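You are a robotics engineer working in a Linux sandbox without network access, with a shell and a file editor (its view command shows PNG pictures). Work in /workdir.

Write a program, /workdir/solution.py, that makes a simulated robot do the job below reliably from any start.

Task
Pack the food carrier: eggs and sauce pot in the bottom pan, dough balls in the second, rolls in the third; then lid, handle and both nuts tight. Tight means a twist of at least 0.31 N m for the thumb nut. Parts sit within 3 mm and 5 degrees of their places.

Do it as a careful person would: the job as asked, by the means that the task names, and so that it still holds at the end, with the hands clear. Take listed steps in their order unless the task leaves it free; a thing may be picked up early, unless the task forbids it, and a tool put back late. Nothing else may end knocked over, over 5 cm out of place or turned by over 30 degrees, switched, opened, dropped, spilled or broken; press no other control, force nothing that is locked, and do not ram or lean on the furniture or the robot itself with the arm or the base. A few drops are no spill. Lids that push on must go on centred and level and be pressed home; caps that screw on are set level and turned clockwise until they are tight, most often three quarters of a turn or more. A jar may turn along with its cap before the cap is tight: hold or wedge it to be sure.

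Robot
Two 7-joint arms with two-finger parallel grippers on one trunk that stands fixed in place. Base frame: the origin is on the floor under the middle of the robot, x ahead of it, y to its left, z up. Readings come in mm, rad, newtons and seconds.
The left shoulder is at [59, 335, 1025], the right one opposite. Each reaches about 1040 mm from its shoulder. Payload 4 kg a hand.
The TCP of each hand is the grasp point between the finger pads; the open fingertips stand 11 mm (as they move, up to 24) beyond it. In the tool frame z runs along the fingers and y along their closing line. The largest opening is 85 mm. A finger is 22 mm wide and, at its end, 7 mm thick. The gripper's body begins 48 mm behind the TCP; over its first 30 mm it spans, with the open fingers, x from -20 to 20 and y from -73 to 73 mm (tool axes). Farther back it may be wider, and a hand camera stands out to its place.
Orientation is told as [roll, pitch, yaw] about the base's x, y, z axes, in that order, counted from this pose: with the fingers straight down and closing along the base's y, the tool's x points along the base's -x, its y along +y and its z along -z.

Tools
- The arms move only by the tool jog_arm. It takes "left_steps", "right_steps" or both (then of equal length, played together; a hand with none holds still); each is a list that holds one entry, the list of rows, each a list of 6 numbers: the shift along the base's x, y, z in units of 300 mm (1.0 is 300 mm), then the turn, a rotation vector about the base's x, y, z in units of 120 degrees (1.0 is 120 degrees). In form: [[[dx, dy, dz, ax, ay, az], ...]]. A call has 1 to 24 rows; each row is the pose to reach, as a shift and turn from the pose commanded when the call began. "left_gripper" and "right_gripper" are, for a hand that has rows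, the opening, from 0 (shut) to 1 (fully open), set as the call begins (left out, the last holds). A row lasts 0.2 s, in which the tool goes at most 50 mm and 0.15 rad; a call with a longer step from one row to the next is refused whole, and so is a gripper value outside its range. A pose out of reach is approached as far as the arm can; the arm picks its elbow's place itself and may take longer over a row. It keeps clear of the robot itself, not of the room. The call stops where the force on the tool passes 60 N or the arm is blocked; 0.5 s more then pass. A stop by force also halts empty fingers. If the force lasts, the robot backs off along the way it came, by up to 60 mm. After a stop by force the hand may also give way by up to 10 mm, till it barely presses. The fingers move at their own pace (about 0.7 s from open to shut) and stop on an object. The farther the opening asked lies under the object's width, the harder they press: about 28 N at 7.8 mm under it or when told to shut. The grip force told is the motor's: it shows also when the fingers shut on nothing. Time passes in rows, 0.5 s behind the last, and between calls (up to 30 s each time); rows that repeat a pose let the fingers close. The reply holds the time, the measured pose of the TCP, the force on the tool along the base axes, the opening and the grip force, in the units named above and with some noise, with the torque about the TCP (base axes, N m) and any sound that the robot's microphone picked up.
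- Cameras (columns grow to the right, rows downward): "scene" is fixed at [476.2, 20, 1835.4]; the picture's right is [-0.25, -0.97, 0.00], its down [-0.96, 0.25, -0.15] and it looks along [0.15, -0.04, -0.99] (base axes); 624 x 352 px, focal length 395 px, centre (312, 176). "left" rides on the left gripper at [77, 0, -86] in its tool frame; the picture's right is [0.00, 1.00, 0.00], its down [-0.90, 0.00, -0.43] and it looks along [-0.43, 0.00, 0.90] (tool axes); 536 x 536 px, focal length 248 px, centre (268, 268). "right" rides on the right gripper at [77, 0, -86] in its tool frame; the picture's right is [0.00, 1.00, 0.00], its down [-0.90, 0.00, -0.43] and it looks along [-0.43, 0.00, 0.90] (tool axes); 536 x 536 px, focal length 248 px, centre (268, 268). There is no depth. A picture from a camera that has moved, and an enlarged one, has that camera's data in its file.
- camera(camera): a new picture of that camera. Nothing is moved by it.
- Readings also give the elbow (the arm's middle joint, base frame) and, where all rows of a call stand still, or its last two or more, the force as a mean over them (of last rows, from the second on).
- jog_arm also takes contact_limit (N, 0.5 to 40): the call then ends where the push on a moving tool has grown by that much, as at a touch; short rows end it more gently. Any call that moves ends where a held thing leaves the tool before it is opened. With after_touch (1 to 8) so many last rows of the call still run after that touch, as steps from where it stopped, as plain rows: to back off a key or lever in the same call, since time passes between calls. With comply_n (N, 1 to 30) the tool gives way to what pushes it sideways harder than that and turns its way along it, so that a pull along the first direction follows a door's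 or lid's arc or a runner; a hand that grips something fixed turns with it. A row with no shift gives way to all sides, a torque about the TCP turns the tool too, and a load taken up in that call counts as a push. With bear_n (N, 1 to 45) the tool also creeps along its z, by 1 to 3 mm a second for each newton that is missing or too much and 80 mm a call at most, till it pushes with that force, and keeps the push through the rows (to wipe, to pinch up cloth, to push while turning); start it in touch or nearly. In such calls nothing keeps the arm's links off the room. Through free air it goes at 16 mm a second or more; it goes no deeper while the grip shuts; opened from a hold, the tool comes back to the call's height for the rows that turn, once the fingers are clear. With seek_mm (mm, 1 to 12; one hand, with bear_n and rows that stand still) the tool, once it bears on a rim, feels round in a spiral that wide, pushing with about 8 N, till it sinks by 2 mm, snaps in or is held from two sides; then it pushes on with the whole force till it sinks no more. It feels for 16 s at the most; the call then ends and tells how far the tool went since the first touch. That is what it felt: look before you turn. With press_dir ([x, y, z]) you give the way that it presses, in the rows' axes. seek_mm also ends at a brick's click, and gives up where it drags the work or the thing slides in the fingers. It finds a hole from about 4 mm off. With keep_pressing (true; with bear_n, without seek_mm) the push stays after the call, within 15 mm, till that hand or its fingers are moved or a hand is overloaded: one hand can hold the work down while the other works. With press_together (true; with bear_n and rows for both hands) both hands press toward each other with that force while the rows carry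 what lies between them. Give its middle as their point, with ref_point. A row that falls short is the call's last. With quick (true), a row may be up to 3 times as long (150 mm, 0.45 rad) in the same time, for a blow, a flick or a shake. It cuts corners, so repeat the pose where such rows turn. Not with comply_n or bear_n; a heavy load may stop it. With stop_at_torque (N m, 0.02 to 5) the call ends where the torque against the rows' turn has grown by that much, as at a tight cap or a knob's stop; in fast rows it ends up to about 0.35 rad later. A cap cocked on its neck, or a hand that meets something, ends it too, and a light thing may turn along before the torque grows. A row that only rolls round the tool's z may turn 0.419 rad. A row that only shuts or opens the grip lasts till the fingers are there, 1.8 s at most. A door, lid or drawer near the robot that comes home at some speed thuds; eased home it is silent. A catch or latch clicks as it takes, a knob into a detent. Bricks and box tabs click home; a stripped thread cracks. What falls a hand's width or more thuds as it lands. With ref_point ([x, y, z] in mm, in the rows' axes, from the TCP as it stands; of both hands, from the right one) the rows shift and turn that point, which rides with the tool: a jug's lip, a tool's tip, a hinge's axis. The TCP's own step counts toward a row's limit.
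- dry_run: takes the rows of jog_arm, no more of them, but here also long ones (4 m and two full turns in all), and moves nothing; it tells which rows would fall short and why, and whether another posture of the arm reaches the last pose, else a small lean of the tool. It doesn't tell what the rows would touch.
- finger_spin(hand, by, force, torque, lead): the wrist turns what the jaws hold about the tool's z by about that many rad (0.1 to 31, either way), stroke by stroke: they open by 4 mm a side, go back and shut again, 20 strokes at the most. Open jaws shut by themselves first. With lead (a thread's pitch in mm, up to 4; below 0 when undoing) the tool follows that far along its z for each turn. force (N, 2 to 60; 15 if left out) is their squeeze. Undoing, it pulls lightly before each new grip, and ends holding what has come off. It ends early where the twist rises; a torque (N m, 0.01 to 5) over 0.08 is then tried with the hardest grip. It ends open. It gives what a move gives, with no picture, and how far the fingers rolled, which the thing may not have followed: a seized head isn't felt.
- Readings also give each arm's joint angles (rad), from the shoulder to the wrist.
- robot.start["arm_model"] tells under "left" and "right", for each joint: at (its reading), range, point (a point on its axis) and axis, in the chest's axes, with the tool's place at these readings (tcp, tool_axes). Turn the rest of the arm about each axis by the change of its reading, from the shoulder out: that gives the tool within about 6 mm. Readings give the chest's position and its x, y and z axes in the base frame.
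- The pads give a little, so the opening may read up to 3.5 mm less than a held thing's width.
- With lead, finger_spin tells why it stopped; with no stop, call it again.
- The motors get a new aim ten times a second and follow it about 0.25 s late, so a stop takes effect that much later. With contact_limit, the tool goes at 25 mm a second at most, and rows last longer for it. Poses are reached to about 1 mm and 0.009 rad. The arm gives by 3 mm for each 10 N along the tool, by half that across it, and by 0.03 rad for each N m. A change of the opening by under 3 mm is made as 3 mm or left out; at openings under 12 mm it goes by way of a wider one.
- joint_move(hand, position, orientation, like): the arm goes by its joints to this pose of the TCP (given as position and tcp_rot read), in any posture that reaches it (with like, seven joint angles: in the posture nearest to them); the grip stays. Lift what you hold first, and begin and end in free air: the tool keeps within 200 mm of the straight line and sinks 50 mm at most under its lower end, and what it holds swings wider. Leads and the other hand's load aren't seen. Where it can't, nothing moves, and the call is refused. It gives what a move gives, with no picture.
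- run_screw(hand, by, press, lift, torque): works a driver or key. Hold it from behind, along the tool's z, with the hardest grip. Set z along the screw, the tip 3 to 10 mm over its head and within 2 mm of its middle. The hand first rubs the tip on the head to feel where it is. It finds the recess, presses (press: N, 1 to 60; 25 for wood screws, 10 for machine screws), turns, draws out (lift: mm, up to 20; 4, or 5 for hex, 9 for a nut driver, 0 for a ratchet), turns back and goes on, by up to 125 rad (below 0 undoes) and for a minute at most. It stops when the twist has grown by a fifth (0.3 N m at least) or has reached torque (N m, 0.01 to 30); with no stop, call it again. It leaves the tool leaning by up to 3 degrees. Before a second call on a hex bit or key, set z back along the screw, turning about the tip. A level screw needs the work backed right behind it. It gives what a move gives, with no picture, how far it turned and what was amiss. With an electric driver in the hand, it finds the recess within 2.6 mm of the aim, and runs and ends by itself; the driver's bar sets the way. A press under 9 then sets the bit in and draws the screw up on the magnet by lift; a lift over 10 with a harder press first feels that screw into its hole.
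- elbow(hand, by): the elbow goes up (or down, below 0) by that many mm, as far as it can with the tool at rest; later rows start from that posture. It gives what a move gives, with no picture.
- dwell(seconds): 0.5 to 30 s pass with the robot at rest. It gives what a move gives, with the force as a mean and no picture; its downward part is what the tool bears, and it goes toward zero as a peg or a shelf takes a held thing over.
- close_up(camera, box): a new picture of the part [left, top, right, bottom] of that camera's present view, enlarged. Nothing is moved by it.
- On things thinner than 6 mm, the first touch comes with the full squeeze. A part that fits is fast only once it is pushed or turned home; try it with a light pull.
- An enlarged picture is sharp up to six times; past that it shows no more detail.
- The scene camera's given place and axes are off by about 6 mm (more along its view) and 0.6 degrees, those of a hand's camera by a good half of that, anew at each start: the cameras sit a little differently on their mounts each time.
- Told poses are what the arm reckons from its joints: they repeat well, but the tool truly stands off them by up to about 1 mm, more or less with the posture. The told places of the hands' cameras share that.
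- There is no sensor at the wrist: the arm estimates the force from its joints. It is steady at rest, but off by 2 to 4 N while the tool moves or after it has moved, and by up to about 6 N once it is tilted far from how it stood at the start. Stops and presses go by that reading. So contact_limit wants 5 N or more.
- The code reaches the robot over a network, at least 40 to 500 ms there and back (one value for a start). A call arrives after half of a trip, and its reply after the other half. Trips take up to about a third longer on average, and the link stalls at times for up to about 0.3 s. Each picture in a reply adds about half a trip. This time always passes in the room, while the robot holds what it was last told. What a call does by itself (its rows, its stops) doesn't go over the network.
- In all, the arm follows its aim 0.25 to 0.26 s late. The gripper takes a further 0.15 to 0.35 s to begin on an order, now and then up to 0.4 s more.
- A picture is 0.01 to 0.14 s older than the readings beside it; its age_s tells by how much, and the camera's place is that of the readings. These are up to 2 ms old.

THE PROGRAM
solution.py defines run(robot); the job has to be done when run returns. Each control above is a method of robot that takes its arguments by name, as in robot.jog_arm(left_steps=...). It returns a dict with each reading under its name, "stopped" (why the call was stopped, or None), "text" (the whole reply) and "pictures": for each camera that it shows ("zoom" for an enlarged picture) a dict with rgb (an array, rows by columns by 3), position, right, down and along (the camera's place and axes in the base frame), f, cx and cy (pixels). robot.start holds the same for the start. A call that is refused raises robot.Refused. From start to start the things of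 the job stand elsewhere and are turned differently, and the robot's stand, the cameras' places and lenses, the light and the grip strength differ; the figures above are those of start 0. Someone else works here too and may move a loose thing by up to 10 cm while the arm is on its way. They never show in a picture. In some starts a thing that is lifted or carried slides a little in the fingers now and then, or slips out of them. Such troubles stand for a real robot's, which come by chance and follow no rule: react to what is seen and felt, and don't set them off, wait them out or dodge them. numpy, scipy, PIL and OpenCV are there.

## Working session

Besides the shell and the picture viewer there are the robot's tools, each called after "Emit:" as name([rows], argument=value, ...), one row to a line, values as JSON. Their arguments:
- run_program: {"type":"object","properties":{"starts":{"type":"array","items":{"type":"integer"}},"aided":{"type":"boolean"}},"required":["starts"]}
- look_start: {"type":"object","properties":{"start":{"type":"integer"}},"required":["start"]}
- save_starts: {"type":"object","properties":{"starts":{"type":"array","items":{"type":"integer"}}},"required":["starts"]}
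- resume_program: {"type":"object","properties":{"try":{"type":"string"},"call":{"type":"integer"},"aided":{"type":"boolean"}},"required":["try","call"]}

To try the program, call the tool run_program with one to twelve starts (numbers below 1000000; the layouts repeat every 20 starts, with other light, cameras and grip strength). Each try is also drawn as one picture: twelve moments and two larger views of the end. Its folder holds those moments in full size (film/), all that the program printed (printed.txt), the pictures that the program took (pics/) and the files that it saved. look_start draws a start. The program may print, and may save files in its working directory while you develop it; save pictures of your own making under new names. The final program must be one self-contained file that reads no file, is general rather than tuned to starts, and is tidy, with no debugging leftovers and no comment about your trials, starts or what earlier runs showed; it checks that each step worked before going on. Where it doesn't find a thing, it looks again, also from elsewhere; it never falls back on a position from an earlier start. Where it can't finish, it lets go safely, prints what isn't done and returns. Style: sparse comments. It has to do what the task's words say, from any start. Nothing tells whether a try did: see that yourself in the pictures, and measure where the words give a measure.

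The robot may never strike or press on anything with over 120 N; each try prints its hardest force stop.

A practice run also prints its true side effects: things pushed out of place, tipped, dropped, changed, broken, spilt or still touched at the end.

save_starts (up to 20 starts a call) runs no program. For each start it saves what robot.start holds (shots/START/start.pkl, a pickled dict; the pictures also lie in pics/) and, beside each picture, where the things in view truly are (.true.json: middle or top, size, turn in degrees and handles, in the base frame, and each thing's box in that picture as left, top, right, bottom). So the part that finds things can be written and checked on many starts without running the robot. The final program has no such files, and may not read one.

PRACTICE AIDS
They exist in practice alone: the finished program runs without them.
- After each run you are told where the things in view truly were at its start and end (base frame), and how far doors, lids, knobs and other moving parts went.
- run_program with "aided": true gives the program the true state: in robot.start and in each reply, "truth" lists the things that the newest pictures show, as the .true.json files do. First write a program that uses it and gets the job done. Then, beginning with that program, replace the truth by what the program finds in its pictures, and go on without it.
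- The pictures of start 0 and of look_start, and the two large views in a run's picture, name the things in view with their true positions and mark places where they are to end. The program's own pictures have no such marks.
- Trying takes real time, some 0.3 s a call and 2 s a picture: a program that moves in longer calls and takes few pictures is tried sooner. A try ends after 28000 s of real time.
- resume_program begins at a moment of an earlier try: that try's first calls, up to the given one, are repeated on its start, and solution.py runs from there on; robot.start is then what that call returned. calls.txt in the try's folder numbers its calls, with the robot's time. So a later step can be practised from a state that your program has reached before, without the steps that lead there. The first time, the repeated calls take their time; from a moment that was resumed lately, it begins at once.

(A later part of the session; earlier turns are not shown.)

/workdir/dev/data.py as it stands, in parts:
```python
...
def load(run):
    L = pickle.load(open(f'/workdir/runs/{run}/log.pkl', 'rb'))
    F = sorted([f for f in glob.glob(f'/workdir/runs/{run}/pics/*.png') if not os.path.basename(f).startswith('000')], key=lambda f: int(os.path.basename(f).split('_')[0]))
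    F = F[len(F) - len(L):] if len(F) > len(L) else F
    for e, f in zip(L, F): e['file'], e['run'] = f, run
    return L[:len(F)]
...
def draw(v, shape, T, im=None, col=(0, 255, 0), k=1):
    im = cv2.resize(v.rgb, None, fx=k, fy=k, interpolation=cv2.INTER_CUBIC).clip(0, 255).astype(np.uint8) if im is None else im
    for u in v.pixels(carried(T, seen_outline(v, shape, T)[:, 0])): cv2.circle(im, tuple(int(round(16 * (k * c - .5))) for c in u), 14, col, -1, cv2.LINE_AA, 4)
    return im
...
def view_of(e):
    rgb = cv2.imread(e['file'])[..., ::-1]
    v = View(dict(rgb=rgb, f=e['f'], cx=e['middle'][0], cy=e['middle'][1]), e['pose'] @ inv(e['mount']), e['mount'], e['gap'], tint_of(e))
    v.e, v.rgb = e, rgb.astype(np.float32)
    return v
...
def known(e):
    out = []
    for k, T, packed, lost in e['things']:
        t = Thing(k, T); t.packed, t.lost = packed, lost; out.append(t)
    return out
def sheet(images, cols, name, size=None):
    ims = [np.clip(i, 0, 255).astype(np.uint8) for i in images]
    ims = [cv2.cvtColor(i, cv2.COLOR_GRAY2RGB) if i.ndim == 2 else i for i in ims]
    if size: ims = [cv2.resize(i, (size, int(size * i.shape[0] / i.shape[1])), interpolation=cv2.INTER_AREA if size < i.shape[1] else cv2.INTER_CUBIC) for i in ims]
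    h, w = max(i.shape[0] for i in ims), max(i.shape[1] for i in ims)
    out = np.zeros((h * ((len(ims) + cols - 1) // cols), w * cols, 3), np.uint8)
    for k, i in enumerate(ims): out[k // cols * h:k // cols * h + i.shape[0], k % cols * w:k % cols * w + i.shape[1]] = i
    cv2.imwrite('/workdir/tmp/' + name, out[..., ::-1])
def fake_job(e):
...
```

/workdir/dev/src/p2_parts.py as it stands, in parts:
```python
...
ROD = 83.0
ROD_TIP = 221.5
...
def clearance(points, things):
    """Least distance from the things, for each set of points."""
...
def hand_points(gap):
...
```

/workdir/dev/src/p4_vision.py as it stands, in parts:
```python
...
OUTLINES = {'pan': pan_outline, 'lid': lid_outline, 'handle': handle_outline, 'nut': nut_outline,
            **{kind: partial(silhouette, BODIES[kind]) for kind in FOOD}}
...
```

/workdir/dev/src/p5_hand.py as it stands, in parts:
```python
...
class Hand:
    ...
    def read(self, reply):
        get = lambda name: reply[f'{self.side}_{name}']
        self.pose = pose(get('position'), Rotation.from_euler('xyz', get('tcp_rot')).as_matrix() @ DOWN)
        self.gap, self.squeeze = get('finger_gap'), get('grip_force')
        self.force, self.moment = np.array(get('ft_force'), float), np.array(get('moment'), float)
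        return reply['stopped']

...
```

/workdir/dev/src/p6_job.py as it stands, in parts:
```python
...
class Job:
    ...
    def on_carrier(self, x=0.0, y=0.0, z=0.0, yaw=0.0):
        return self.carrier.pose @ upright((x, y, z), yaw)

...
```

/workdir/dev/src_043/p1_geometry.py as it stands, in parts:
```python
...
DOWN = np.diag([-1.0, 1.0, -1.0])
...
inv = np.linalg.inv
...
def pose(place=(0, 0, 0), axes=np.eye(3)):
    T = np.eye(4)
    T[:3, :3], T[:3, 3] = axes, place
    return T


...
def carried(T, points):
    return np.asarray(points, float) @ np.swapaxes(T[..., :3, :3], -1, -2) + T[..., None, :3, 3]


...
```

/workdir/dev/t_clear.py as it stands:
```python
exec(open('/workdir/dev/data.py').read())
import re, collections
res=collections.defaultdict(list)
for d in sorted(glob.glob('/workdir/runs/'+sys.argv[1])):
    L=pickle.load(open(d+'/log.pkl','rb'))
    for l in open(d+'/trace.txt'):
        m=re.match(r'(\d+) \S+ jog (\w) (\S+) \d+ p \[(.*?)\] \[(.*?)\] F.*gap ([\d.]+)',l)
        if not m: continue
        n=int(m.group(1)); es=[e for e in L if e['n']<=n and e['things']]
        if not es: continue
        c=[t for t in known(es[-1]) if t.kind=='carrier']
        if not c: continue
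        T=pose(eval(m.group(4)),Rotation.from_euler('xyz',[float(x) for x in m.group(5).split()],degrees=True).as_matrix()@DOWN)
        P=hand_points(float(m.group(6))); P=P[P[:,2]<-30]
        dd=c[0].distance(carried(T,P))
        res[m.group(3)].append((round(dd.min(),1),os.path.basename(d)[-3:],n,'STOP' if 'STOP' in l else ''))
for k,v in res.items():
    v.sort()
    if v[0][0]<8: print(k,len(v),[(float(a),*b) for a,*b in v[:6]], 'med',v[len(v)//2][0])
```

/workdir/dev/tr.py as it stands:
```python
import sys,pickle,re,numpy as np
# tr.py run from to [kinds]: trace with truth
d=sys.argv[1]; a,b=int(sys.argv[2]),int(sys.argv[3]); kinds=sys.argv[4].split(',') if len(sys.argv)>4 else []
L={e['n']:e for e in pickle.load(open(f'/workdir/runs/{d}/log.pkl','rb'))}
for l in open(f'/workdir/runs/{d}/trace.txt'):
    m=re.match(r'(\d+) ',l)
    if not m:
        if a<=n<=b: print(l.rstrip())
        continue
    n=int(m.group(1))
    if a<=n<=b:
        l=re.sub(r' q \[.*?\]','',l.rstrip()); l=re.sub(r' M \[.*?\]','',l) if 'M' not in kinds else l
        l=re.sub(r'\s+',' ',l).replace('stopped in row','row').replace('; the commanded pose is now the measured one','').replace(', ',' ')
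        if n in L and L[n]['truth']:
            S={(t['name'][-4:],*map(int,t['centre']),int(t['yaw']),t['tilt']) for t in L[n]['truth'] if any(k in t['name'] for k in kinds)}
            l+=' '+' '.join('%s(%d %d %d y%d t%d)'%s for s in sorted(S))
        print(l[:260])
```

Emit:
run_program(starts=[305,302,213,224], aided=true)

```text
start 305: the program ran to its end; ended at 1309 s after 724 calls; force stops 0; side effects: none; picture: runs/046_start305/film.png
truly, at the start (base frame, mm): stacking pan middle [629.0, 305.0, 757.0], turned -90.0 degrees; stacking pan middle [799.0, 305.0, 757.0], turned -90.0 degrees; boiled egg middle [594.0, -113.0, 748.0], turned -88.0 degrees; boiled egg middle [594.0, -198.0, 748.0], turned -88.0 degrees; sauce pot middle [594.0, -280.0, 747.0], turned -90.0 degrees; dough ball middle [678.0, -107.0, 745.0], turned -84.0 degrees; dough ball middle [678.0, -182.0, 745.0], turned -84.0 degrees; dough ball middle [678.0, -257.0, 745.0], turned -84.0 degrees; knotted roll middle [674.0, -345.0, 748.0], turned -90.0 degrees; knotted roll middle [764.0, -345.0, 748.0], turned -90.0 degrees; carrier lid middle [804.0, -175.0, 742.0], turned -90.0 degrees; carrier handle middle [744.0, 450.0, 763.0], turned 0.0 degrees; thumb nut middle [614.0, 140.0, 736.0], turned -90.0 degrees; thumb nut middle [614.0, 75.0, 736.0], turned -90.0 degrees; carrier parts board middle [714.0, 40.0, 725.0], turned -90.0 degrees; bottom pan middle [789.0, 40.0, 839.0], turned -90.0 degrees
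truly, at the end (base frame, mm): stacking pan middle [789.0, 39.0, 871.0], turned -90.0 degrees; stacking pan middle [789.0, 39.0, 818.0], turned -90.0 degrees; carrier lid middle [790.0, 40.0, 908.0], turned -90.0 degrees; carrier handle middle [789.0, 40.0, 937.0], turned -91.0 degrees; thumb nut middle [789.0, 122.0, 937.0], turned -108.0 degrees; thumb nut middle [788.0, -44.0, 937.0], turned -145.0 degrees; carrier parts board middle [714.0, 40.0, 725.0], turned -90.0 degrees; bottom pan middle [788.0, 39.0, 839.0], turned -90.0 degrees
eggs and sauce pot: the egg slipped out [call 39]; trying again
eggs and sauce pot: the right hand met something [call 96]; trying again
dough balls: the ball slipped out [call 190]; trying again
rolls: the roll slipped out [call 302]; trying again
The carrier is packed.
calls 724 time 1308.5 cpu 58

start 302: the program ran to its end; ended at 1045 s after 674 calls; force stops 0; side effects: none; picture: runs/046_start302/film.png
truly, at the start (base frame, mm): stacking pan middle [629.0, 305.0, 757.0], turned -90.0 degrees; stacking pan middle [799.0, 305.0, 757.0], turned -90.0 degrees; boiled egg middle [594.0, -113.0, 748.0], turned -88.0 degrees; boiled egg middle [594.0, -198.0, 748.0], turned -88.0 degrees; sauce pot middle [594.0, -280.0, 747.0], turned -90.0 degrees; dough ball middle [678.0, -107.0, 745.0], turned -84.0 degrees; dough ball middle [678.0, -182.0, 745.0], turned -84.0 degrees; dough ball middle [678.0, -257.0, 745.0], turned -84.0 degrees; knotted roll middle [674.0, -345.0, 748.0], turned -90.0 degrees; knotted roll middle [764.0, -345.0, 748.0], turned -90.0 degrees; carrier lid middle [804.0, -175.0, 742.0], turned -90.0 degrees; carrier handle middle [744.0, 450.0, 763.0], turned 0.0 degrees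; thumb nut middle [614.0, 140.0, 736.0], turned -90.0 degrees; thumb nut middle [614.0, 75.0, 736.0], turned -90.0 degrees; carrier parts board middle [714.0, 40.0, 725.0], turned -90.0 degrees; bottom pan middle [789.0, 40.0, 839.0], turned -90.0 degrees
truly, at the end (base frame, mm): stacking pan middle [789.0, 38.0, 871.0], turned -91.0 degrees; stacking pan middle [789.0, 38.0, 818.0], turned -91.0 degrees; carrier lid middle [789.0, 39.0, 908.0], turned -91.0 degrees; carrier handle middle [790.0, 39.0, 937.0], turned -91.0 degrees; thumb nut middle [790.0, 122.0, 937.0], turned -92.0 degrees; thumb nut middle [787.0, -44.0, 937.0], turned -145.0 degrees; carrier parts board middle [714.0, 40.0, 725.0], turned -90.0 degrees; bottom pan middle [789.0, 39.0, 839.0], turned -91.0 degrees
eggs and sauce pot: the egg slipped out [call 39]; trying again
dough balls: the ball slipped out [call 141]; trying again
rolls: the roll slipped out [call 255]; trying again
The carrier is packed.
calls 674 time 1045.0 cpu 46

start 213: the program ran to its end; ended at 1150 s after 718 calls; force stops 0; side effects: none; picture: runs/046_start213/film.png
truly, at the start (base frame, mm): stacking pan middle [629.0, 305.0, 757.0], turned -90.0 degrees; stacking pan middle [799.0, 305.0, 757.0], turned -90.0 degrees; boiled egg middle [594.0, -113.0, 748.0], turned -88.0 degrees; boiled egg middle [594.0, -198.0, 748.0], turned -88.0 degrees; sauce pot middle [594.0, -280.0, 747.0], turned -90.0 degrees; dough ball middle [678.0, -107.0, 745.0], turned -84.0 degrees; dough ball middle [678.0, -182.0, 745.0], turned -84.0 degrees; dough ball middle [678.0, -257.0, 745.0], turned -84.0 degrees; knotted roll middle [674.0, -345.0, 748.0], turned -90.0 degrees; knotted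 roll middle [764.0, -345.0, 748.0], turned -90.0 degrees; carrier lid middle [804.0, -175.0, 742.0], turned -90.0 degrees; carrier handle middle [744.0, 450.0, 763.0], turned 0.0 degrees; thumb nut middle [614.0, 140.0, 736.0], turned -90.0 degrees; thumb nut middle [614.0, 75.0, 736.0], turned -90.0 degrees; carrier parts board middle [714.0, 40.0, 725.0], turned -90.0 degrees; bottom pan middle [789.0, 40.0, 839.0], turned -90.0 degrees
truly, at the end (base frame, mm): stacking pan middle [790.0, 38.0, 871.0], turned -90.0 degrees; stacking pan middle [789.0, 38.0, 818.0], turned -90.0 degrees; carrier lid middle [791.0, 39.0, 908.0], turned -91.0 degrees; carrier handle middle [790.0, 39.0, 937.0], turned -91.0 degrees; thumb nut middle [790.0, 122.0, 937.0], turned -87.0 degrees; thumb nut middle [789.0, -44.0, 937.0], turned -114.0 degrees; carrier parts board middle [714.0, 40.0, 725.0], turned -90.0 degrees; bottom pan middle [789.0, 39.0, 839.0], turned -90.0 degrees
eggs and sauce pot: the egg slipped out [call 39]; trying again
eggs and sauce pot: the egg did not go into the pan [call 78]; trying again
dough balls: the ball slipped out [call 173]; trying again
dough balls: the ball slipped out [call 215]; trying again
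rolls: the roll slipped out [call 310]; trying again
The carrier is packed.
calls 718 time 1149.6 cpu 49

start 224: the program ran to its end; ended at 1158 s after 700 calls; force stops 0; side effects: none; picture: runs/046_start224/film.png
truly, at the start (base frame, mm): stacking pan middle [629.0, 305.0, 757.0], turned -90.0 degrees; stacking pan middle [799.0, 305.0, 757.0], turned -90.0 degrees; boiled egg middle [594.0, -113.0, 748.0], turned -88.0 degrees; boiled egg middle [594.0, -198.0, 748.0], turned -88.0 degrees; sauce pot middle [594.0, -280.0, 747.0], turned -90.0 degrees; dough ball middle [678.0, -107.0, 745.0], turned -84.0 degrees; dough ball middle [678.0, -182.0, 745.0], turned -84.0 degrees; dough ball middle [678.0, -257.0, 745.0], turned -84.0 degrees; knotted roll middle [674.0, -345.0, 748.0], turned -90.0 degrees; knotted roll middle [764.0, -345.0, 748.0], turned -90.0 degrees; carrier lid middle [804.0, -175.0, 742.0], turned -90.0 degrees; carrier handle middle [744.0, 450.0, 763.0], turned 0.0 degrees; thumb nut middle [614.0, 140.0, 736.0], turned -90.0 degrees; thumb nut middle [614.0, 75.0, 736.0], turned -90.0 degrees; carrier parts board middle [714.0, 40.0, 725.0], turned -90.0 degrees
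truly, at the end (base frame, mm): stacking pan middle [790.0, 40.0, 871.0], turned -90.0 degrees; stacking pan middle [790.0, 40.0, 818.0], turned -90.0 degrees; carrier lid middle [791.0, 40.0, 908.0], turned -89.0 degrees; carrier handle middle [789.0, 41.0, 937.0], turned -89.0 degrees; thumb nut middle [789.0, 123.0, 937.0], turned -81.0 degrees; thumb nut middle [789.0, -43.0, 937.0], turned -120.0 degrees; carrier parts board middle [714.0, 40.0, 725.0], turned -90.0 degrees; bottom pan middle [789.0, 40.0, 839.0], turned -90.0 degrees
eggs and sauce pot: the egg slipped out [call 39]; trying again
dough balls: the ball slipped out [call 152]; trying again
rolls: the roll slipped out [call 265]; trying again
The carrier is packed.
calls 700 time 1157.6 cpu 52
```

```bash
cd /workdir; python3 dev/tr.py 046_start305 38 125 egg,pot | cut -c1-215
```

```text
38 83.6 jog r pack/travel 2 p [788.7 69.1 842.5] [ -0.2 30. -122.8] F [1.6 0.4 -0.2] gap 41.2 25.7
39 87.3 jog r pack/lower 13 p [789.0 69.4 779.4] [ 0.3 29.9 -122.5] F [0.8 0.7 -0.2] gap 41.2 25.3
TROUBLE the egg slipped out
40 88.2 jog l free_hands/set_gap 1 p [540.2 268.3 1010.2] [ 0.4 25.1 -179.7] F [-1.7 0.2 -1.2] gap 85.1 0.1
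41 89.2 jog r free_hands/set_gap 1 p [789.1 69.4 779.7] [ 0.3 29.9 -122.5] F [0.7 0.8 -0.3] gap 41.2 25.6
42 90.5 jog r free_hands/set_gap 1 p [789.1 69.4 779.8] [ 0.3 29.9 -122.5] F [0.7 0.8 0.2] gap 46.8 0.1
43 91.6 jog l survey/travel 2 p [540.3 268.4 1010.0] [ -0.2 25.7 -179.9] F [-0.9 0.1 -0.9] gap 85.1 0.2
44 96.0 jog r survey/travel/travel 16 p [539.4 -268.1 1009.5] [ -0.1 25.7 179.6] F [0.7 1.2 -0.6] gap 46.8 0.0
45 97.5 jog r survey/travel/set_gap 1 p [539.6 -267.9 1009.5] [ -0.1 25.7 179.6] F [0.5 1.2 -0.7] gap 84.8 0.0
46 None camera left survey/look  egg(594 -198 748 y-88 t8)  egg(800 70 759 y-128 t24)  pot(756 26 759 y-63 t0)
47 None camera right survey/look  egg(594 -198 748 y-88 t8)  egg(800 70 759 y-128 t24)  pot(756 26 759 y-63 t0)
48 100.6 jog l survey/travel 7 p [579.4 138.3 1009.8] [ 0. 25.6 -179.8] F [-1.5 2.0 -1.3] gap 85.1 0.1
49 102.8 jog r survey/travel 7 p [580.1 -137.9 1009.7] [ 0. 25.1 -179.8] F [0.3 -0.8 -1.9] gap 84.8 0.0
50 None camera left survey/look  egg(594 -198 748 y-88 t8)  egg(800 70 759 y-128 t24)  pot(756 26 759 y-63 t0)
51 None camera right survey/look  egg(594 -198 748 y-88 t8)  egg(800 70 759 y-128 t24)  pot(756 26 759 y-63 t0)
52 106.1 jog l survey/travel 8 p [630.3 328.6 1009.9] [ -0.1 25.7 179.6] F [-0.9 0.7 -1.2] gap 85.1 0.0
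53 108.5 jog r survey/travel 8 p [630.0 -328.4 1010.8] [ -0.2 25.6 -179.9] F [0.1 0.8 -0.7] gap 84.8 0.1
54 None camera left survey/look  egg(594 -198 748 y-88 t8)  egg(800 70 759 y-128 t24)  pot(756 26 759 y-63 t0)
55 None camera right survey/look  egg(594 -198 748 y-88 t8)  egg(800 70 759 y-128 t24)  pot(756 26 759 y-63 t0)
56 111.6 jog l survey/travel 7 p [469.4 268.2 1010.0] [ 0.3 25.4 -179.6] F [-0.8 1.5 -1.9] gap 85.1 0.1
57 113.8 jog r survey/travel 7 p [470.1 -268.2 1009.0] [ 0.1 25.7 179.6] F [0.5 0.3 -0.6] gap 84.8 0.1
58 None camera left survey/look  egg(594 -198 748 y-88 t8)  egg(800 70 759 y-128 t24)  pot(756 26 759 y-63 t0)
59 None camera right survey/look  egg(594 -198 748 y-88 t8)  egg(800 70 759 y-128 t24)  pot(756 26 759 y-63 t0)
60 117.0 jog l survey/travel 7 p [560.0 398.2 1010.2] [ 0. 25.5 179.9] F [-1.1 1.1 -1.2] gap 85.1 0.1
61 119.1 jog r survey/travel 7 p [560.2 -397.4 1010.4] [ 0.1 25.5 -179.8] F [-0.5 1.5 -0.9] gap 84.8 0.1
62 None camera left survey/look  egg(594 -198 748 y-88 t8)  egg(800 70 759 y-128 t24)  pot(756 26 759 y-63 t0)
63 None camera right survey/look  egg(594 -198 748 y-88 t8)  egg(800 70 759 y-128 t24)  pot(756 26 759 y-63 t0)
64 122.1 jog r pack/look_into_pan/make_way/travel 6 p [539.2 -267.6 1010.2] [ 0.1 25.4 -179.9] F [1.4 -1.0 -0.8] gap 84.8 0.0
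65 125.3 jog l pack/look_into_pan/view_from_above/travel 12 p [731.2 63.4 857.6] [ 0. 25.3 158.1] F [-2.7 1.1 -0.6] gap 85.1 0.0
66 None camera left pack/look_into_pan/look  egg(594 -198 748 y-88 t8)  egg(800 70 759 y-128 t24)  pot(756 26 759 y-63 t0)
67 None close_up left pack/look_into_pan/look  egg(594 -198 748 y-88 t8)  egg(800 70 759 y-128 t24)  pot(756 26 759 y-63 t0)
68 129.1 jog l pack/make_way/travel 11 p [539.6 268.7 1010.3] [ -0.4 25.4 179.5] F [-0.7 0.6 -1.2] gap 85.1 0.2
69 136.4 jog r pack/make_room/travel 17 p [823.3 34.1 828.8] [ -0.1 27.9 -166.4] F [-0.2 -0.2 0.7] gap 0.0 32.2
70 139.2 jog r pack/make_room/lower 10 p [822.7 33.8 779.2] [ -0.1 27.9 -166.4] F [-0.2 1.4 1.7] gap 0.0 32.2
71 140.9 jog r pack/make_room 5 p [813.6 43.3 780.2] [ -0.1 28. -166.4] F [2.6 -1.0 -1.8] gap 0.0 32.5
72 142.6 jog r pack/make_room/rise 5 p [813.6 43.8 829.5] [ -0.2 27.9 -166.4] F [0.8 1.4 -1.7] gap 0.0 31.9
73 146.6 jog r pack/make_room/travel 15 p [539.8 -268.6 1008.9] [ 0.1 25.8 180. ] F [1.6 2.6 -1.3] gap 0.0 31.9
74 148.2 jog r pack/make_room/set_gap 1 p [540.0 -268.3 1008.9] [ 0.1 25.7 180. ] F [1.6 2.6 -1.2] gap 60.8 0.2
75 151.3 jog r pack/make_room/look_into_pan/view_from_above/travel 12 p [734.3 10.4 858.5] [ 0.2 25.4 -153.1] F [1.3 0.5 -0.2] gap 60.8 0.0
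76 None camera right pack/make_room/look_into_pan/look  egg(594 -198 748 y-88 t8)  egg(800 70 759 y-128 t24)  pot(756 26 759 y-63 t0)
77 None close_up right pack/make_room/look_into_pan/look  egg(594 -198 748 y-88 t8)  egg(800 70 759 y-128 t24)  pot(756 26 759 y-63 t0)
78 157.8 jog r pack/make_room/travel 14 p [793.3 14.4 830.0] [ -0.1 24.2 177.3] F [-0.2 0.6 0.5] gap 0.0 32.8
79 160.6 jog r pack/make_room/lower 10 p [792.8 14.6 779.9] [ -0.1 24.1 177.3] F [0.5 0.7 1.1] gap 0.0 31.4
80 162.3 jog r pack/make_room 5 p [780.7 17.6 780.6] [ -0.1 24.2 177.3] F [1.4 0.1 -0.2] gap 0.0 31.9
81 164.0 jog r pack/make_room/rise 5 p [780.8 17.5 830.2] [ -0.2 24.1 177.3] F [0.5 -0.2 -1.9] gap 0.0 31.9
82 167.3 jog r pack/make_room/travel 12 p [539.4 -268.0 1009.6] [ 0.2 25.7 -179.8] F [0.3 1.7 -0.8] gap 0.0 31.8
83 169.1 jog r pack/make_room/set_gap 1 p [539.6 -267.9 1009.5] [ 0.2 25.6 -179.8] F [0.3 1.4 -0.8] gap 59.9 0.0
84 172.3 jog r pack/make_room/look_into_pan/view_from_above/travel 12 p [733.6 12.2 858.1] [ 0. 25.3 -153. ] F [0.2 0.1 0.6] gap 59.9 0.1
85 None camera right pack/make_room/look_into_pan/look  egg(594 -198 748 y-88 t8)  egg(800 70 759 y-128 t24)  pot(751 27 759 y-62 t0)
86 None close_up right pack/make_room/look_into_pan/look  egg(594 -198 748 y-88 t8)  egg(800 70 759 y-128 t24)  pot(751 27 759 y-62 t0)
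87 176.8 jog r pack/pick/travel 11 p [593.7 -199.3 834.0] [ 0.1 22.1 -89.6] F [1.8 0.5 1.0] gap 62.8 0.2
88 None camera right pack/pick/look  egg(594 -198 748 y-88 t8)  egg(800 70 759 y-128 t24)  pot(751 27 759 y-62 t0)
89 178.7 jog r pack/pick/travel 4 p [593.8 -198.7 798.2] [ -0.2 21.7 -88.8] F [1.3 -0.3 1.6] gap 62.8 0.1
90 None camera right pack/pick/look  egg(594 -198 748 y-88 t8)  egg(800 70 759 y-128 t24)  pot(751 27 759 y-62 t0)
91 180.1 jog r pack/pick 1 p [594.0 -199.0 798.4] [ 0.3 22. -87.8] F [1.3 0.4 0.3] gap 62.8 0.1
92 182.2 jog r pack/pick/lower 7 p [593.5 -199.7 764.1] [ 0.2 22. -87.8] F [0.3 -0.5 2.7] gap 62.8 0.1
93 184.3 jog r pack/pick/take/set_gap 1 p [593.6 -199.8 764.3] [ 0.2 22. -87.8] F [0.5 -0.9 2.6] gap 41.2 22.6
94 185.6 jog r pack/pick/rise 3 p [594.3 -199.5 794.5] [ 0.3 22. -87.8] F [-0.4 0.3 0.3] gap 41.2 22.9
95 191.8 jog r pack/travel 24 p [793.2 13.3 944.1] [ -0.2 22.1 -172.9] F [-1.1 0.2 -1.8] gap 41.2 22.6
96 194.1 jog r pack/travel 5 p [799.1 14.7 905.3] [ 4.4 25.1 -172.5] F [-2.0 0.4 0.2] gap 41.2 23.2 STOP row 5 (right hand): the arm was blocked (hand on something outside); the comman
TROUBLE the right hand met something
97 195.1 jog l free_hands/set_gap 1 p [539.6 268.8 1010.5] [ -0.4 25.4 179.4] F [-2.2 0.7 -0.6] gap 85.1 0.0
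98 196.0 jog r free_hands/set_gap 1 p [799.1 14.7 905.4] [ 4.3 25.1 -172.5] F [-2.2 1.0 0.8] gap 41.2 23.2
99 202.6 jog r free_hands/put_down/travel 24 p [594.6 -199.9 803.1] [ -0.1 21.9 -87.9] F [0.6 0.6 1.3] gap 41.2 22.5
100 205.4 jog r free_hands/put_down/lower 9 p [594.3 -199.8 764.4] [ -0.2 21.8 -88. ] F [0.3 -0.1 2.2] gap 41.2 22.9 STOP row 9 (right hand): the force on the tool changed by as much as was asked; the
101 206.6 jog r free_hands/put_down/lower 1 p [594.5 -199.9 764.5] [ -0.1 21.8 -88. ] F [-0.1 -0.5 2.7] gap 41.2 23.2 STOP row 1 (right hand): the force on the tool changed by as much as was asked; the
102 207.9 jog r free_hands/put_down/let_go/set_gap 1 p [594.5 -200.0 764.5] [ -0.1 21.8 -88. ] F [0.2 -0.7 2.2] gap 47.2 0.1
103 209.3 jog r free_hands/put_down/rise 3 p [594.6 -200.0 825.0] [ -0.1 21.7 -88. ] F [0.0 0.3 -0.9] gap 47.2 0.1
104 210.4 jog l survey/travel 2 p [540.1 268.5 1010.2] [ 0. 25.7 -179.9] F [-1.3 0.1 -1.0] gap 85.1 0.1
105 214.7 jog r survey/travel 15 p [539.8 -268.5 1009.9] [ -0.4 25.6 179.8] F [1.0 1.3 -0.1] gap 85.1 0.2
106 None camera left survey/look  egg(595 -198 748 y-89 t6)  egg(799 69 759 y-127 t24)  pot(751 26 759 y-62 t0)
107 None camera right survey/look  egg(595 -198 748 y-89 t6)  egg(799 69 759 y-127 t24)  pot(751 26 759 y-62 t0)
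108 223.2 jog r pack/make_room/travel 17 p [821.3 36.5 827.6] [ 0.5 31.9 178.9] F [-0.5 1.3 -0.1] gap 0.0 32.0
109 225.9 jog r pack/make_room/lower 10 p [821.3 36.8 777.4] [ 0.5 31.9 178.9] F [-1.1 1.4 -0.5] gap 0.0 32.2
110 227.7 jog r pack/make_room 5 p [811.4 46.6 779.4] [ 0. 32.3 178.6] F [1.3 -0.8 -1.2] gap 0.0 32.1
111 229.4 jog r pack/make_room/rise 5 p [811.7 46.5 828.4] [ -0.1 32.3 178.5] F [0.8 0.1 -2.2] gap 0.0 32.8
112 233.1 jog r pack/make_room/travel 14 p [539.8 -268.2 1009.8] [ -0.1 25.2 -179.9] F [0.5 1.9 1.1] gap 0.0 32.2
113 234.8 jog r pack/make_room/set_gap 1 p [540.0 -268.0 1009.8] [ -0.1 25.2 -179.9] F [0.3 2.0 1.1] gap 59.6 0.0
114 238.0 jog r pack/make_room/look_into_pan/view_from_above/travel 12 p [732.6 12.3 857.6] [ -0.2 25.5 -153.1] F [-0.2 1.3 0.7] gap 59.6 0.0
115 None camera right pack/make_room/look_into_pan/look  egg(595 -198 748 y-89 t6)  egg(798 70 759 y-127 t24)  pot(751 26 759 y-62 t0)
116 None close_up right pack/make_room/look_into_pan/look  egg(595 -198 748 y-89 t6)  egg(798 70 759 y-127 t24)  pot(751 26 759 y-62 t0)
117 243.7 jog r pack/make_room/travel 11 p [827.6 44.8 829.5] [ 0.3 28.2 -165.8] F [0.8 1.1 0.3] gap 0.0 32.2
118 246.4 jog r pack/make_room/lower 10 p [827.9 44.5 779.8] [ 0.3 28.1 -165.8] F [0.2 0.9 2.4] gap 0.0 32.5
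119 248.8 jog r pack/make_room 8 p [809.3 55.5 779.7] [ -0.2 27.9 -166.5] F [2.1 0.9 -0.6] gap 0.0 32.4
120 250.5 jog r pack/make_room/rise 5 p [809.5 56.1 829.3] [ -0.3 27.8 -166.5] F [1.0 0.4 -1.0] gap 0.0 32.3
121 254.3 jog r pack/make_room/travel 14 p [540.1 -268.0 1009.9] [ 0.4 25.8 -179.8] F [0.5 1.9 -0.6] gap 0.0 32.3
122 256.1 jog r pack/make_room/set_gap 1 p [540.1 -268.0 1010.1] [ 0.4 25.8 -179.8] F [0.5 1.8 -0.6] gap 60.5 0.0
123 259.2 jog r pack/make_room/look_into_pan/view_from_above/travel 12 p [732.3 13.3 858.1] [ -0.4 25.6 -152.9] F [0.1 0.2 -0.5] gap 60.5 0.1
124 None camera right pack/make_room/look_into_pan/look  egg(595 -198 748 y-89 t6)  egg(789 75 759 y-124 t18)  pot(751 26 759 y-62 t0)
125 None close_up right pack/make_room/look_into_pan/look  egg(595 -198 748 y-89 t6)  egg(789 75 759 y-124 t18)  pot(751 26 759 y-62 t0)
```

```bash
cd /workdir; python3 dev/tr.py 046_start213 50 105 egg,pot | cut -c1-215; python3 dev/tr.py 046_start213 208 222 ball | cut -c1-215; python3 dev/t_clear.py '046_*' | cut -c1-250
```

```text
50 None camera left survey/look  egg(594 -198 748 y-88 t8)  egg(792 67 759 y-121 t22)  pot(757 25 759 y-63 t0)
51 None camera right survey/look  egg(594 -198 748 y-88 t8)  egg(792 67 759 y-121 t22)  pot(757 25 759 y-63 t0)
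52 96.3 jog l survey/travel 8 p [629.9 328.6 1009.6] [ -0.4 25.6 180. ] F [-3.7 0.4 -1.8] gap 85.1 0.0
53 98.5 jog r survey/travel 8 p [630.3 -327.5 1009.8] [ 0. 25.5 -180. ] F [0.6 1.1 -2.1] gap 85.1 0.1
54 None camera left survey/look  egg(594 -198 748 y-88 t8)  egg(792 67 759 y-121 t22)  pot(757 25 759 y-63 t0)
55 None camera right survey/look  egg(594 -198 748 y-88 t8)  egg(792 67 759 y-121 t22)  pot(757 25 759 y-63 t0)
56 101.0 jog l survey/travel 7 p [469.7 268.4 1010.1] [ 0. 25.4 -179.9] F [-3.8 1.5 -1.9] gap 85.1 0.0
57 103.0 jog r survey/travel 7 p [469.6 -266.8 1010.4] [ -0.2 25.5 179.8] F [-1.1 0.9 -1.5] gap 85.1 0.1
58 None camera left survey/look  egg(594 -198 748 y-88 t8)  egg(792 67 759 y-121 t22)  pot(757 25 759 y-63 t0)
59 None camera right survey/look  egg(594 -198 748 y-88 t8)  egg(792 67 759 y-121 t22)  pot(757 25 759 y-63 t0)
60 105.6 jog l survey/travel 7 p [560.1 398.6 1009.7] [ 0.1 25.4 -180. ] F [-3.3 1.7 -0.8] gap 85.1 0.0
61 107.6 jog r survey/travel 7 p [560.4 -397.4 1009.8] [ -0.2 25.4 179.8] F [-0.3 0.9 -1.6] gap 85.1 0.0
62 None camera left survey/look  egg(594 -198 748 y-88 t8)  egg(792 67 759 y-121 t22)  pot(757 25 759 y-63 t0)
63 None camera right survey/look  egg(594 -198 748 y-88 t8)  egg(792 67 759 y-121 t22)  pot(757 25 759 y-63 t0)
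64 110.1 jog l pack/make_way/travel 6 p [539.7 267.9 1010.0] [ 0. 25.4 -180. ] F [-2.7 0.0 -0.4] gap 85.1 0.0
65 114.7 jog r pack/pick/travel 15 p [593.4 -203.6 833.4] [ 0.1 30.2 -90.3] F [1.5 0.0 0.2] gap 62.5 0.1
66 None camera right pack/pick/look  egg(594 -198 748 y-88 t8)  egg(792 67 759 y-121 t22)  pot(757 25 759 y-63 t0)
67 116.3 jog r pack/pick/travel 4 p [594.0 -202.5 798.5] [ 0. 29.8 -89.4] F [1.5 0.0 -1.1] gap 62.5 0.0
68 None camera right pack/pick/look  egg(594 -198 748 y-88 t8)  egg(792 67 759 y-121 t22)  pot(757 25 759 y-63 t0)
69 117.3 jog r pack/pick 1 p [594.8 -201.7 798.6] [ 0.3 30.2 -88.8] F [0.7 -0.4 -1.8] gap 62.5 0.1
70 119.5 jog r pack/pick/lower 8 p [593.9 -201.2 763.0] [ 0.3 30.2 -88.8] F [2.0 1.3 -0.9] gap 62.5 0.1
71 121.2 jog r pack/pick/take/set_gap 1 p [593.9 -201.3 763.2] [ 0.3 30.2 -88.8] F [1.9 0.6 -1.1] gap 41.6 13.0
72 122.4 jog r pack/pick/rise 3 p [594.3 -201.5 793.4] [ 0.3 30.1 -88.8] F [1.9 0.7 -1.0] gap 41.6 12.4
73 127.6 jog r pack/travel 22 p [789.0 67.4 842.9] [ -0.1 30.3 -123.2] F [0.2 -0.2 -2.1] gap 41.6 12.5
74 None camera right pack/look  egg(791 71 828 y-123 t8)  egg(792 67 759 y-121 t22)  pot(757 25 759 y-63 t0)
75 128.9 jog r pack/travel 2 p [790.2 67.1 842.4] [ -0.1 29.8 -123.2] F [0.7 -0.7 -1.5] gap 41.6 12.3
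76 131.2 jog r pack/lower 13 p [790.7 66.4 816.1] [ -0.1 29.8 -123.2] F [-0.6 0.7 0.1] gap 41.6 12.8 STOP row 8 (right hand): the force on the tool changed by as much as was asked; the
77 132.5 jog r pack/lower 8 p [791.2 66.8 816.0] [ 0.3 30.1 -123.2] F [0.7 1.3 -0.3] gap 41.6 12.5 STOP row 3 (right hand): the force on the tool changed by as much as was asked; the
78 133.7 jog r pack/rise 3 p [789.9 66.5 841.9] [ 0.1 29.5 -122.7] F [1.0 1.7 -2.6] gap 41.6 12.9
TROUBLE the egg did not go into the pan
79 134.5 jog l free_hands/set_gap 1 p [539.9 268.0 1010.0] [ 0. 25.4 -180. ] F [-1.8 0.9 -0.6] gap 85.1 0.1
80 135.3 jog r free_hands/set_gap 1 p [790.2 66.5 842.3] [ 0.2 29.6 -122.7] F [0.7 1.0 -1.6] gap 41.6 12.4
81 140.0 jog r free_hands/put_down/travel 20 p [593.9 -201.9 804.1] [ -0.6 29.9 -89.3] F [1.1 -1.0 -0.6] gap 41.6 12.1
82 142.4 jog r free_hands/put_down/lower 9 p [593.9 -201.3 763.0] [ -0.2 30.3 -89.1] F [1.4 -0.6 1.8] gap 41.6 12.6
83 143.6 jog r free_hands/put_down/let_go/set_gap 1 p [593.9 -201.1 761.9] [ -0.2 30.3 -89.1] F [1.7 0.4 -0.6] gap 47.5 0.1
84 144.9 jog r free_hands/put_down/rise 3 p [594.5 -201.5 821.8] [ -0.2 30.3 -89.1] F [2.0 -0.1 -1.7] gap 47.5 0.1
85 145.9 jog l survey/travel 2 p [539.9 268.0 1010.0] [ 0. 25.4 -180. ] F [-2.0 1.4 -1.3] gap 85.1 0.1
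86 150.2 jog r survey/travel 15 p [540.0 -267.2 1010.3] [ -0.4 25.4 -180. ] F [-1.0 -1.5 -2.5] gap 85.1 0.0
87 None camera left survey/look  egg(594 -198 748 y-88 t7)  egg(792 67 759 y-121 t22)  pot(757 25 759 y-63 t0)
88 None camera right survey/look  egg(594 -198 748 y-88 t7)  egg(792 67 759 y-121 t22)  pot(757 25 759 y-63 t0)
89 152.8 jog l survey/travel 7 p [579.6 138.0 1010.0] [ 0. 25.5 -180. ] F [-1.8 0.6 -0.7] gap 85.1 0.1
90 154.9 jog r survey/travel 7 p [579.6 -136.9 1009.8] [ 0.3 25.4 179.7] F [-0.5 1.2 -2.0] gap 85.1 0.1
91 None camera left survey/look  egg(594 -198 748 y-88 t7)  egg(792 67 759 y-121 t22)  pot(757 25 759 y-63 t0)
92 None camera right survey/look  egg(594 -198 748 y-88 t7)  egg(792 67 759 y-121 t22)  pot(757 25 759 y-63 t0)
93 157.8 jog l survey/travel 8 p [630.4 328.7 1010.2] [ 0.1 25.4 -179.9] F [-2.7 1.6 -1.2] gap 85.1 0.1
94 160.0 jog r survey/travel 8 p [629.7 -327.9 1009.7] [ -0.1 25.7 -179.7] F [0.0 1.8 -1.8] gap 85.1 0.0
95 None camera left survey/look  egg(594 -198 748 y-88 t7)  egg(792 67 759 y-121 t22)  pot(757 25 759 y-63 t0)
96 None camera right survey/look  egg(594 -198 748 y-88 t7)  egg(792 67 759 y-121 t22)  pot(757 25 759 y-63 t0)
97 162.8 jog l survey/travel 7 p [470.0 268.3 1009.2] [ 0. 25.7 -179.9] F [-2.5 0.6 -0.5] gap 85.1 0.1
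98 164.8 jog r survey/travel 7 p [469.6 -267.2 1010.4] [ 0.1 25.3 -179.8] F [0.0 0.7 0.4] gap 85.1 0.0
99 None camera left survey/look  egg(594 -198 748 y-88 t7)  egg(792 67 759 y-121 t22)  pot(757 25 759 y-63 t0)
100 None camera right survey/look  egg(594 -198 748 y-88 t7)  egg(792 67 759 y-121 t22)  pot(757 25 759 y-63 t0)
101 167.5 jog l survey/travel 7 p [560.0 398.4 1010.6] [ 0. 25.6 -179.9] F [-3.5 1.0 -1.3] gap 85.1 0.0
102 169.5 jog r survey/travel 7 p [560.8 -397.1 1009.9] [ 0.2 25.4 179.8] F [1.0 0.4 -1.0] gap 85.1 0.1
103 None camera left survey/look  egg(594 -198 748 y-88 t7)  egg(792 67 759 y-121 t22)  pot(757 25 759 y-63 t0)
104 None camera right survey/look  egg(594 -198 748 y-88 t7)  egg(792 67 759 y-121 t22)  pot(757 25 759 y-63 t0)
105 171.9 jog r pack/look_into_pan/make_way/travel 6 p [539.3 -266.9 1010.3] [ -0.2 25.7 179.9] F [1.2 0.6 -1.0] gap 85.1 0.0
208 322.0 jog r pack/pick/lower 7 p [672.4 -183.9 762.4] [ 0. 29.9 -164.8] F [-0.2 1.2 -1.6] gap 64.0 0.0
209 323.2 jog r pack/pick/take/pinch/set_gap 1 p [672.3 -183.9 762.4] [ 0. 29.9 -164.8] F [-0.4 1.3 -1.2] gap 41.6 2.2
210 324.4 jog r pack/pick/take/pinch 3 p [672.3 -184.0 762.5] [ 0. 29.9 -164.8] F [-0.3 1.2 -1.5] gap 41.6 1.1
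211 325.6 jog r pack/pick/take/pinch 3 p [672.3 -184.0 762.5] [ 0. 29.9 -164.8] F [-0.2 1.2 -1.5] gap 41.6 1.4
212 326.8 jog r pack/pick/rise 3 p [672.8 -183.9 792.4] [ 0. 30. -164.9] F [0.1 -0.9 -2.2] gap 41.6 0.7
213 328.1 jog r pack/travel 18 p [667.3 -146.1 808.7] [ 0.2 30.2 -158.8] F [-2.5 2.1 -2.6] gap 50.4 0.7 STOP row 3 (right hand): the held thing left the tool; the commanded pose is now the
214 332.2 jog r pack/travel 17 p [789.0 68.2 895.0] [ 0. 29.8 -122.9] F [-0.4 0.0 -1.7] gap 40.7 0.1
215 None camera right pack/travel/_fake/holds/look ball(677 -181 745 y-85 t19) ball(678 -257 745 y-84 t18) ball(760 24 808 y-71 t27)
TROUBLE the ball slipped out
216 333.1 jog l free_hands/set_gap 1 p [539.7 268.0 1010.3] [ 0.2 25.5 179.9] F [-2.7 -1.0 -1.5] gap 84.7 0.0
217 333.9 jog r free_hands/set_gap 1 p [789.1 68.0 895.1] [ 0. 29.8 -122.9] F [-0.2 0.1 -1.7] gap 40.7 0.1
218 None camera right free_hands/_fake/holds/look ball(677 -181 745 y-85 t19) ball(678 -257 745 y-84 t18) ball(760 24 808 y-71 t27)
219 335.3 jog r free_hands/set_gap 1 p [789.1 68.0 895.1] [ 0. 29.8 -122.9] F [-0.2 0.0 -1.6] gap 46.9 0.1
220 336.3 jog l survey/travel 2 p [539.7 268.0 1010.3] [ 0.2 25.5 179.9] F [-2.7 -1.0 -1.6] gap 84.7 0.1
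221 341.0 jog r survey/travel 16 p [540.3 -267.4 1010.0] [ -0.1 25.5 180. ] F [-0.3 0.6 -2.9] gap 85.1 0.1
222 None camera left survey/look ball(677 -181 745 y-85 t19) ball(678 -257 745 y-84 t18) ball(760 24 808 y-71 t27)
pack/travel 70 [(5.1, '305', 96, 'STOP'), (7.2, '213', 257, ''), (7.4, '213', 255, ''), (7.7, '224', 213, ''), (8.1, '302', 200, ''), (8.3, '302', 77, '')] med 13.8
pack/lower 34 [(6.3, '213', 258, ''), (7.3, '224', 195, ''), (7.6, '305', 233, ''), (7.7, '224', 214, ''), (7.9, '213', 121, ''), (8.1, '305', 39, '')] med 10.1
pack/let_go/set_gap 20 [(4.8, '213', 259, ''), (5.7, '224', 215, ''), (6.3, '213', 122, ''), (6.3, '302', 204, ''), (7.2, '305', 138, ''), (7.3, '224', 196, '')] med 8.8
pack/rise 21 [(4.6, '213', 260, ''), (5.8, '224', 216, ''), (6.0, '213', 123, ''), (7.2, '302', 205, ''), (7.5, '305', 139, ''), (8.2, '302', 82, '')] med 10.7
free_hands/set_gap 43 [(5.0, '305', 98, ''), (8.2, '305', 41, ''), (8.2, '305', 42, ''), (8.9, '302', 41, ''), (8.9, '302', 42, ''), (9.1, '224', 41, '')] med 20.2
pack/make_room/travel 18 [(6.5, '305', 78, ''), (7.6, '305', 69, ''), (7.8, '224', 69, ''), (13.4, '305', 108, ''), (17.9, '305', 117, ''), (38.6, '302', 285, '')] med 327.1
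pack/make_room/lower 9 [(5.9, '224', 70, ''), (6.9, '305', 70, ''), (7.0, '305', 79, ''), (12.9, '302', 286, ''), (13.2, '213', 341, ''), (13.6, '305', 109, '')] med 13.2
pack/make_room 9 [(7.1, '305', 80, ''), (8.6, '305', 110, ''), (11.7, '305', 71, ''), (13.1, '305', 334, ''), (13.5, '305', 119, ''), (15.2, '224', 297, '')] med 13.5
```

```bash
cd /workdir; cat > dev/t_x.py <<'E'
exec(open('/workdir/dev/data.py').read())
L=load('046_start213')
for e in L:
    if 45<e['n']<112: print(e['n'],e['tag'],[(T[:3,3].round().tolist(),p,l) for k,T,p,l in e['things'] if k=='egg'])
ims=[]
ph=[t for t in known([e for e in L if e['n']==66][0]) if t.kind=='egg']
for n in (62,63):
    v=view_of([e for e in L if e['n']==n][0]); im=None
    for t in ph: im=draw(v,OUTLINES['egg'],t.pose,im,k=1.4)
    ims.append(im)
sheet(ims,2,'ph.png')
L=load('046_start305'); e=[e for e in L if e['n']==90][0]; job,hand=fake_job(e)
for z in (944,925,905,880,842,779):
    T=pose((793.2,13.3,z),Rotation.from_euler('xyz',[-0.2,22.1,-172.9],degrees=True).as_matrix()@DOWN)
    print(z,clearance(carried(T,hand_points(41.2))[None],[job.carrier]),carried(inv(T),[job.on_carrier(ROD,0,ROD_TIP)[:3,3]]))
E
python3 dev/t_x.py
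```

```text
46 survey [([594.0, -198.0, 727.0], False, False), ([594.0, -111.0, 727.0], False, True)]
47 survey [([594.0, -198.0, 727.0], False, False), ([594.0, -111.0, 727.0], False, True)]
50 survey [([594.0, -198.0, 727.0], False, False), ([594.0, -111.0, 727.0], False, True)]
51 survey [([594.0, -198.0, 727.0], False, False), ([594.0, -111.0, 727.0], False, True)]
54 survey [([594.0, -198.0, 727.0], False, False), ([594.0, -111.0, 727.0], False, True)]
55 survey [([594.0, -198.0, 727.0], False, False), ([594.0, -111.0, 727.0], False, True)]
58 survey [([594.0, -198.0, 727.0], False, False), ([594.0, -111.0, 727.0], False, True)]
59 survey [([594.0, -198.0, 727.0], False, False), ([594.0, -111.0, 727.0], False, True)]
62 survey [([594.0, -198.0, 727.0], False, False), ([594.0, -111.0, 727.0], False, True)]
63 survey [([594.0, -198.0, 727.0], False, False), ([594.0, -111.0, 727.0], False, True)]
66 pack/pick [([594.0, -198.0, 727.0], False, False), ([815.0, 478.0, 727.0], False, False)]
68 pack/pick [([594.0, -196.0, 727.0], False, False), ([815.0, 478.0, 727.0], False, False)]
74 pack [([594.0, -196.0, 727.0], False, False), ([815.0, 478.0, 727.0], False, False)]
87 survey [([594.0, -195.0, 726.0], False, False), ([815.0, 478.0, 727.0], False, False)]
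88 survey [([594.0, -195.0, 726.0], False, False), ([815.0, 478.0, 727.0], False, False)]
91 survey [([594.0, -198.0, 726.0], False, False), ([815.0, 478.0, 727.0], False, True)]
92 survey [([594.0, -198.0, 726.0], False, False), ([815.0, 478.0, 727.0], False, True)]
95 survey [([594.0, -198.0, 726.0], False, False), ([815.0, 478.0, 727.0], False, True)]
96 survey [([594.0, -198.0, 726.0], False, False), ([815.0, 478.0, 727.0], False, True)]
99 survey [([594.0, -198.0, 726.0], False, False), ([815.0, 478.0, 727.0], False, True)]
100 survey [([594.0, -198.0, 726.0], False, False), ([815.0, 478.0, 727.0], False, True)]
103 survey [([594.0, -198.0, 726.0], False, False), ([815.0, 478.0, 727.0], False, True)]
104 survey [([594.0, -198.0, 726.0], False, False), ([815.0, 478.0, 727.0], False, True)]
107 pack/look_into_pan [([594.0, -197.0, 726.0], False, False), ([815.0, 478.0, 727.0], False, True)]
108 pack/look_into_pan [([594.0, -197.0, 727.0], False, False), ([815.0, 478.0, 727.0], False, True)]
111 pack/pick [([594.0, -197.0, 727.0], False, False), ([793.0, 69.0, 739.0], True, False)]
944 [14.] [[-9.1  54.45 -8.52]]
925 [4.54] [[ -1.95  54.39 -26.12]]
905 [1.76] [[  5.58  54.32 -44.65]]
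880 [0.27] [[ 14.98  54.24 -67.81]]
842 [0.27] [[  29.28   54.12 -103.02]]
779 [0.27] [[  52.98   53.92 -161.39]]
```

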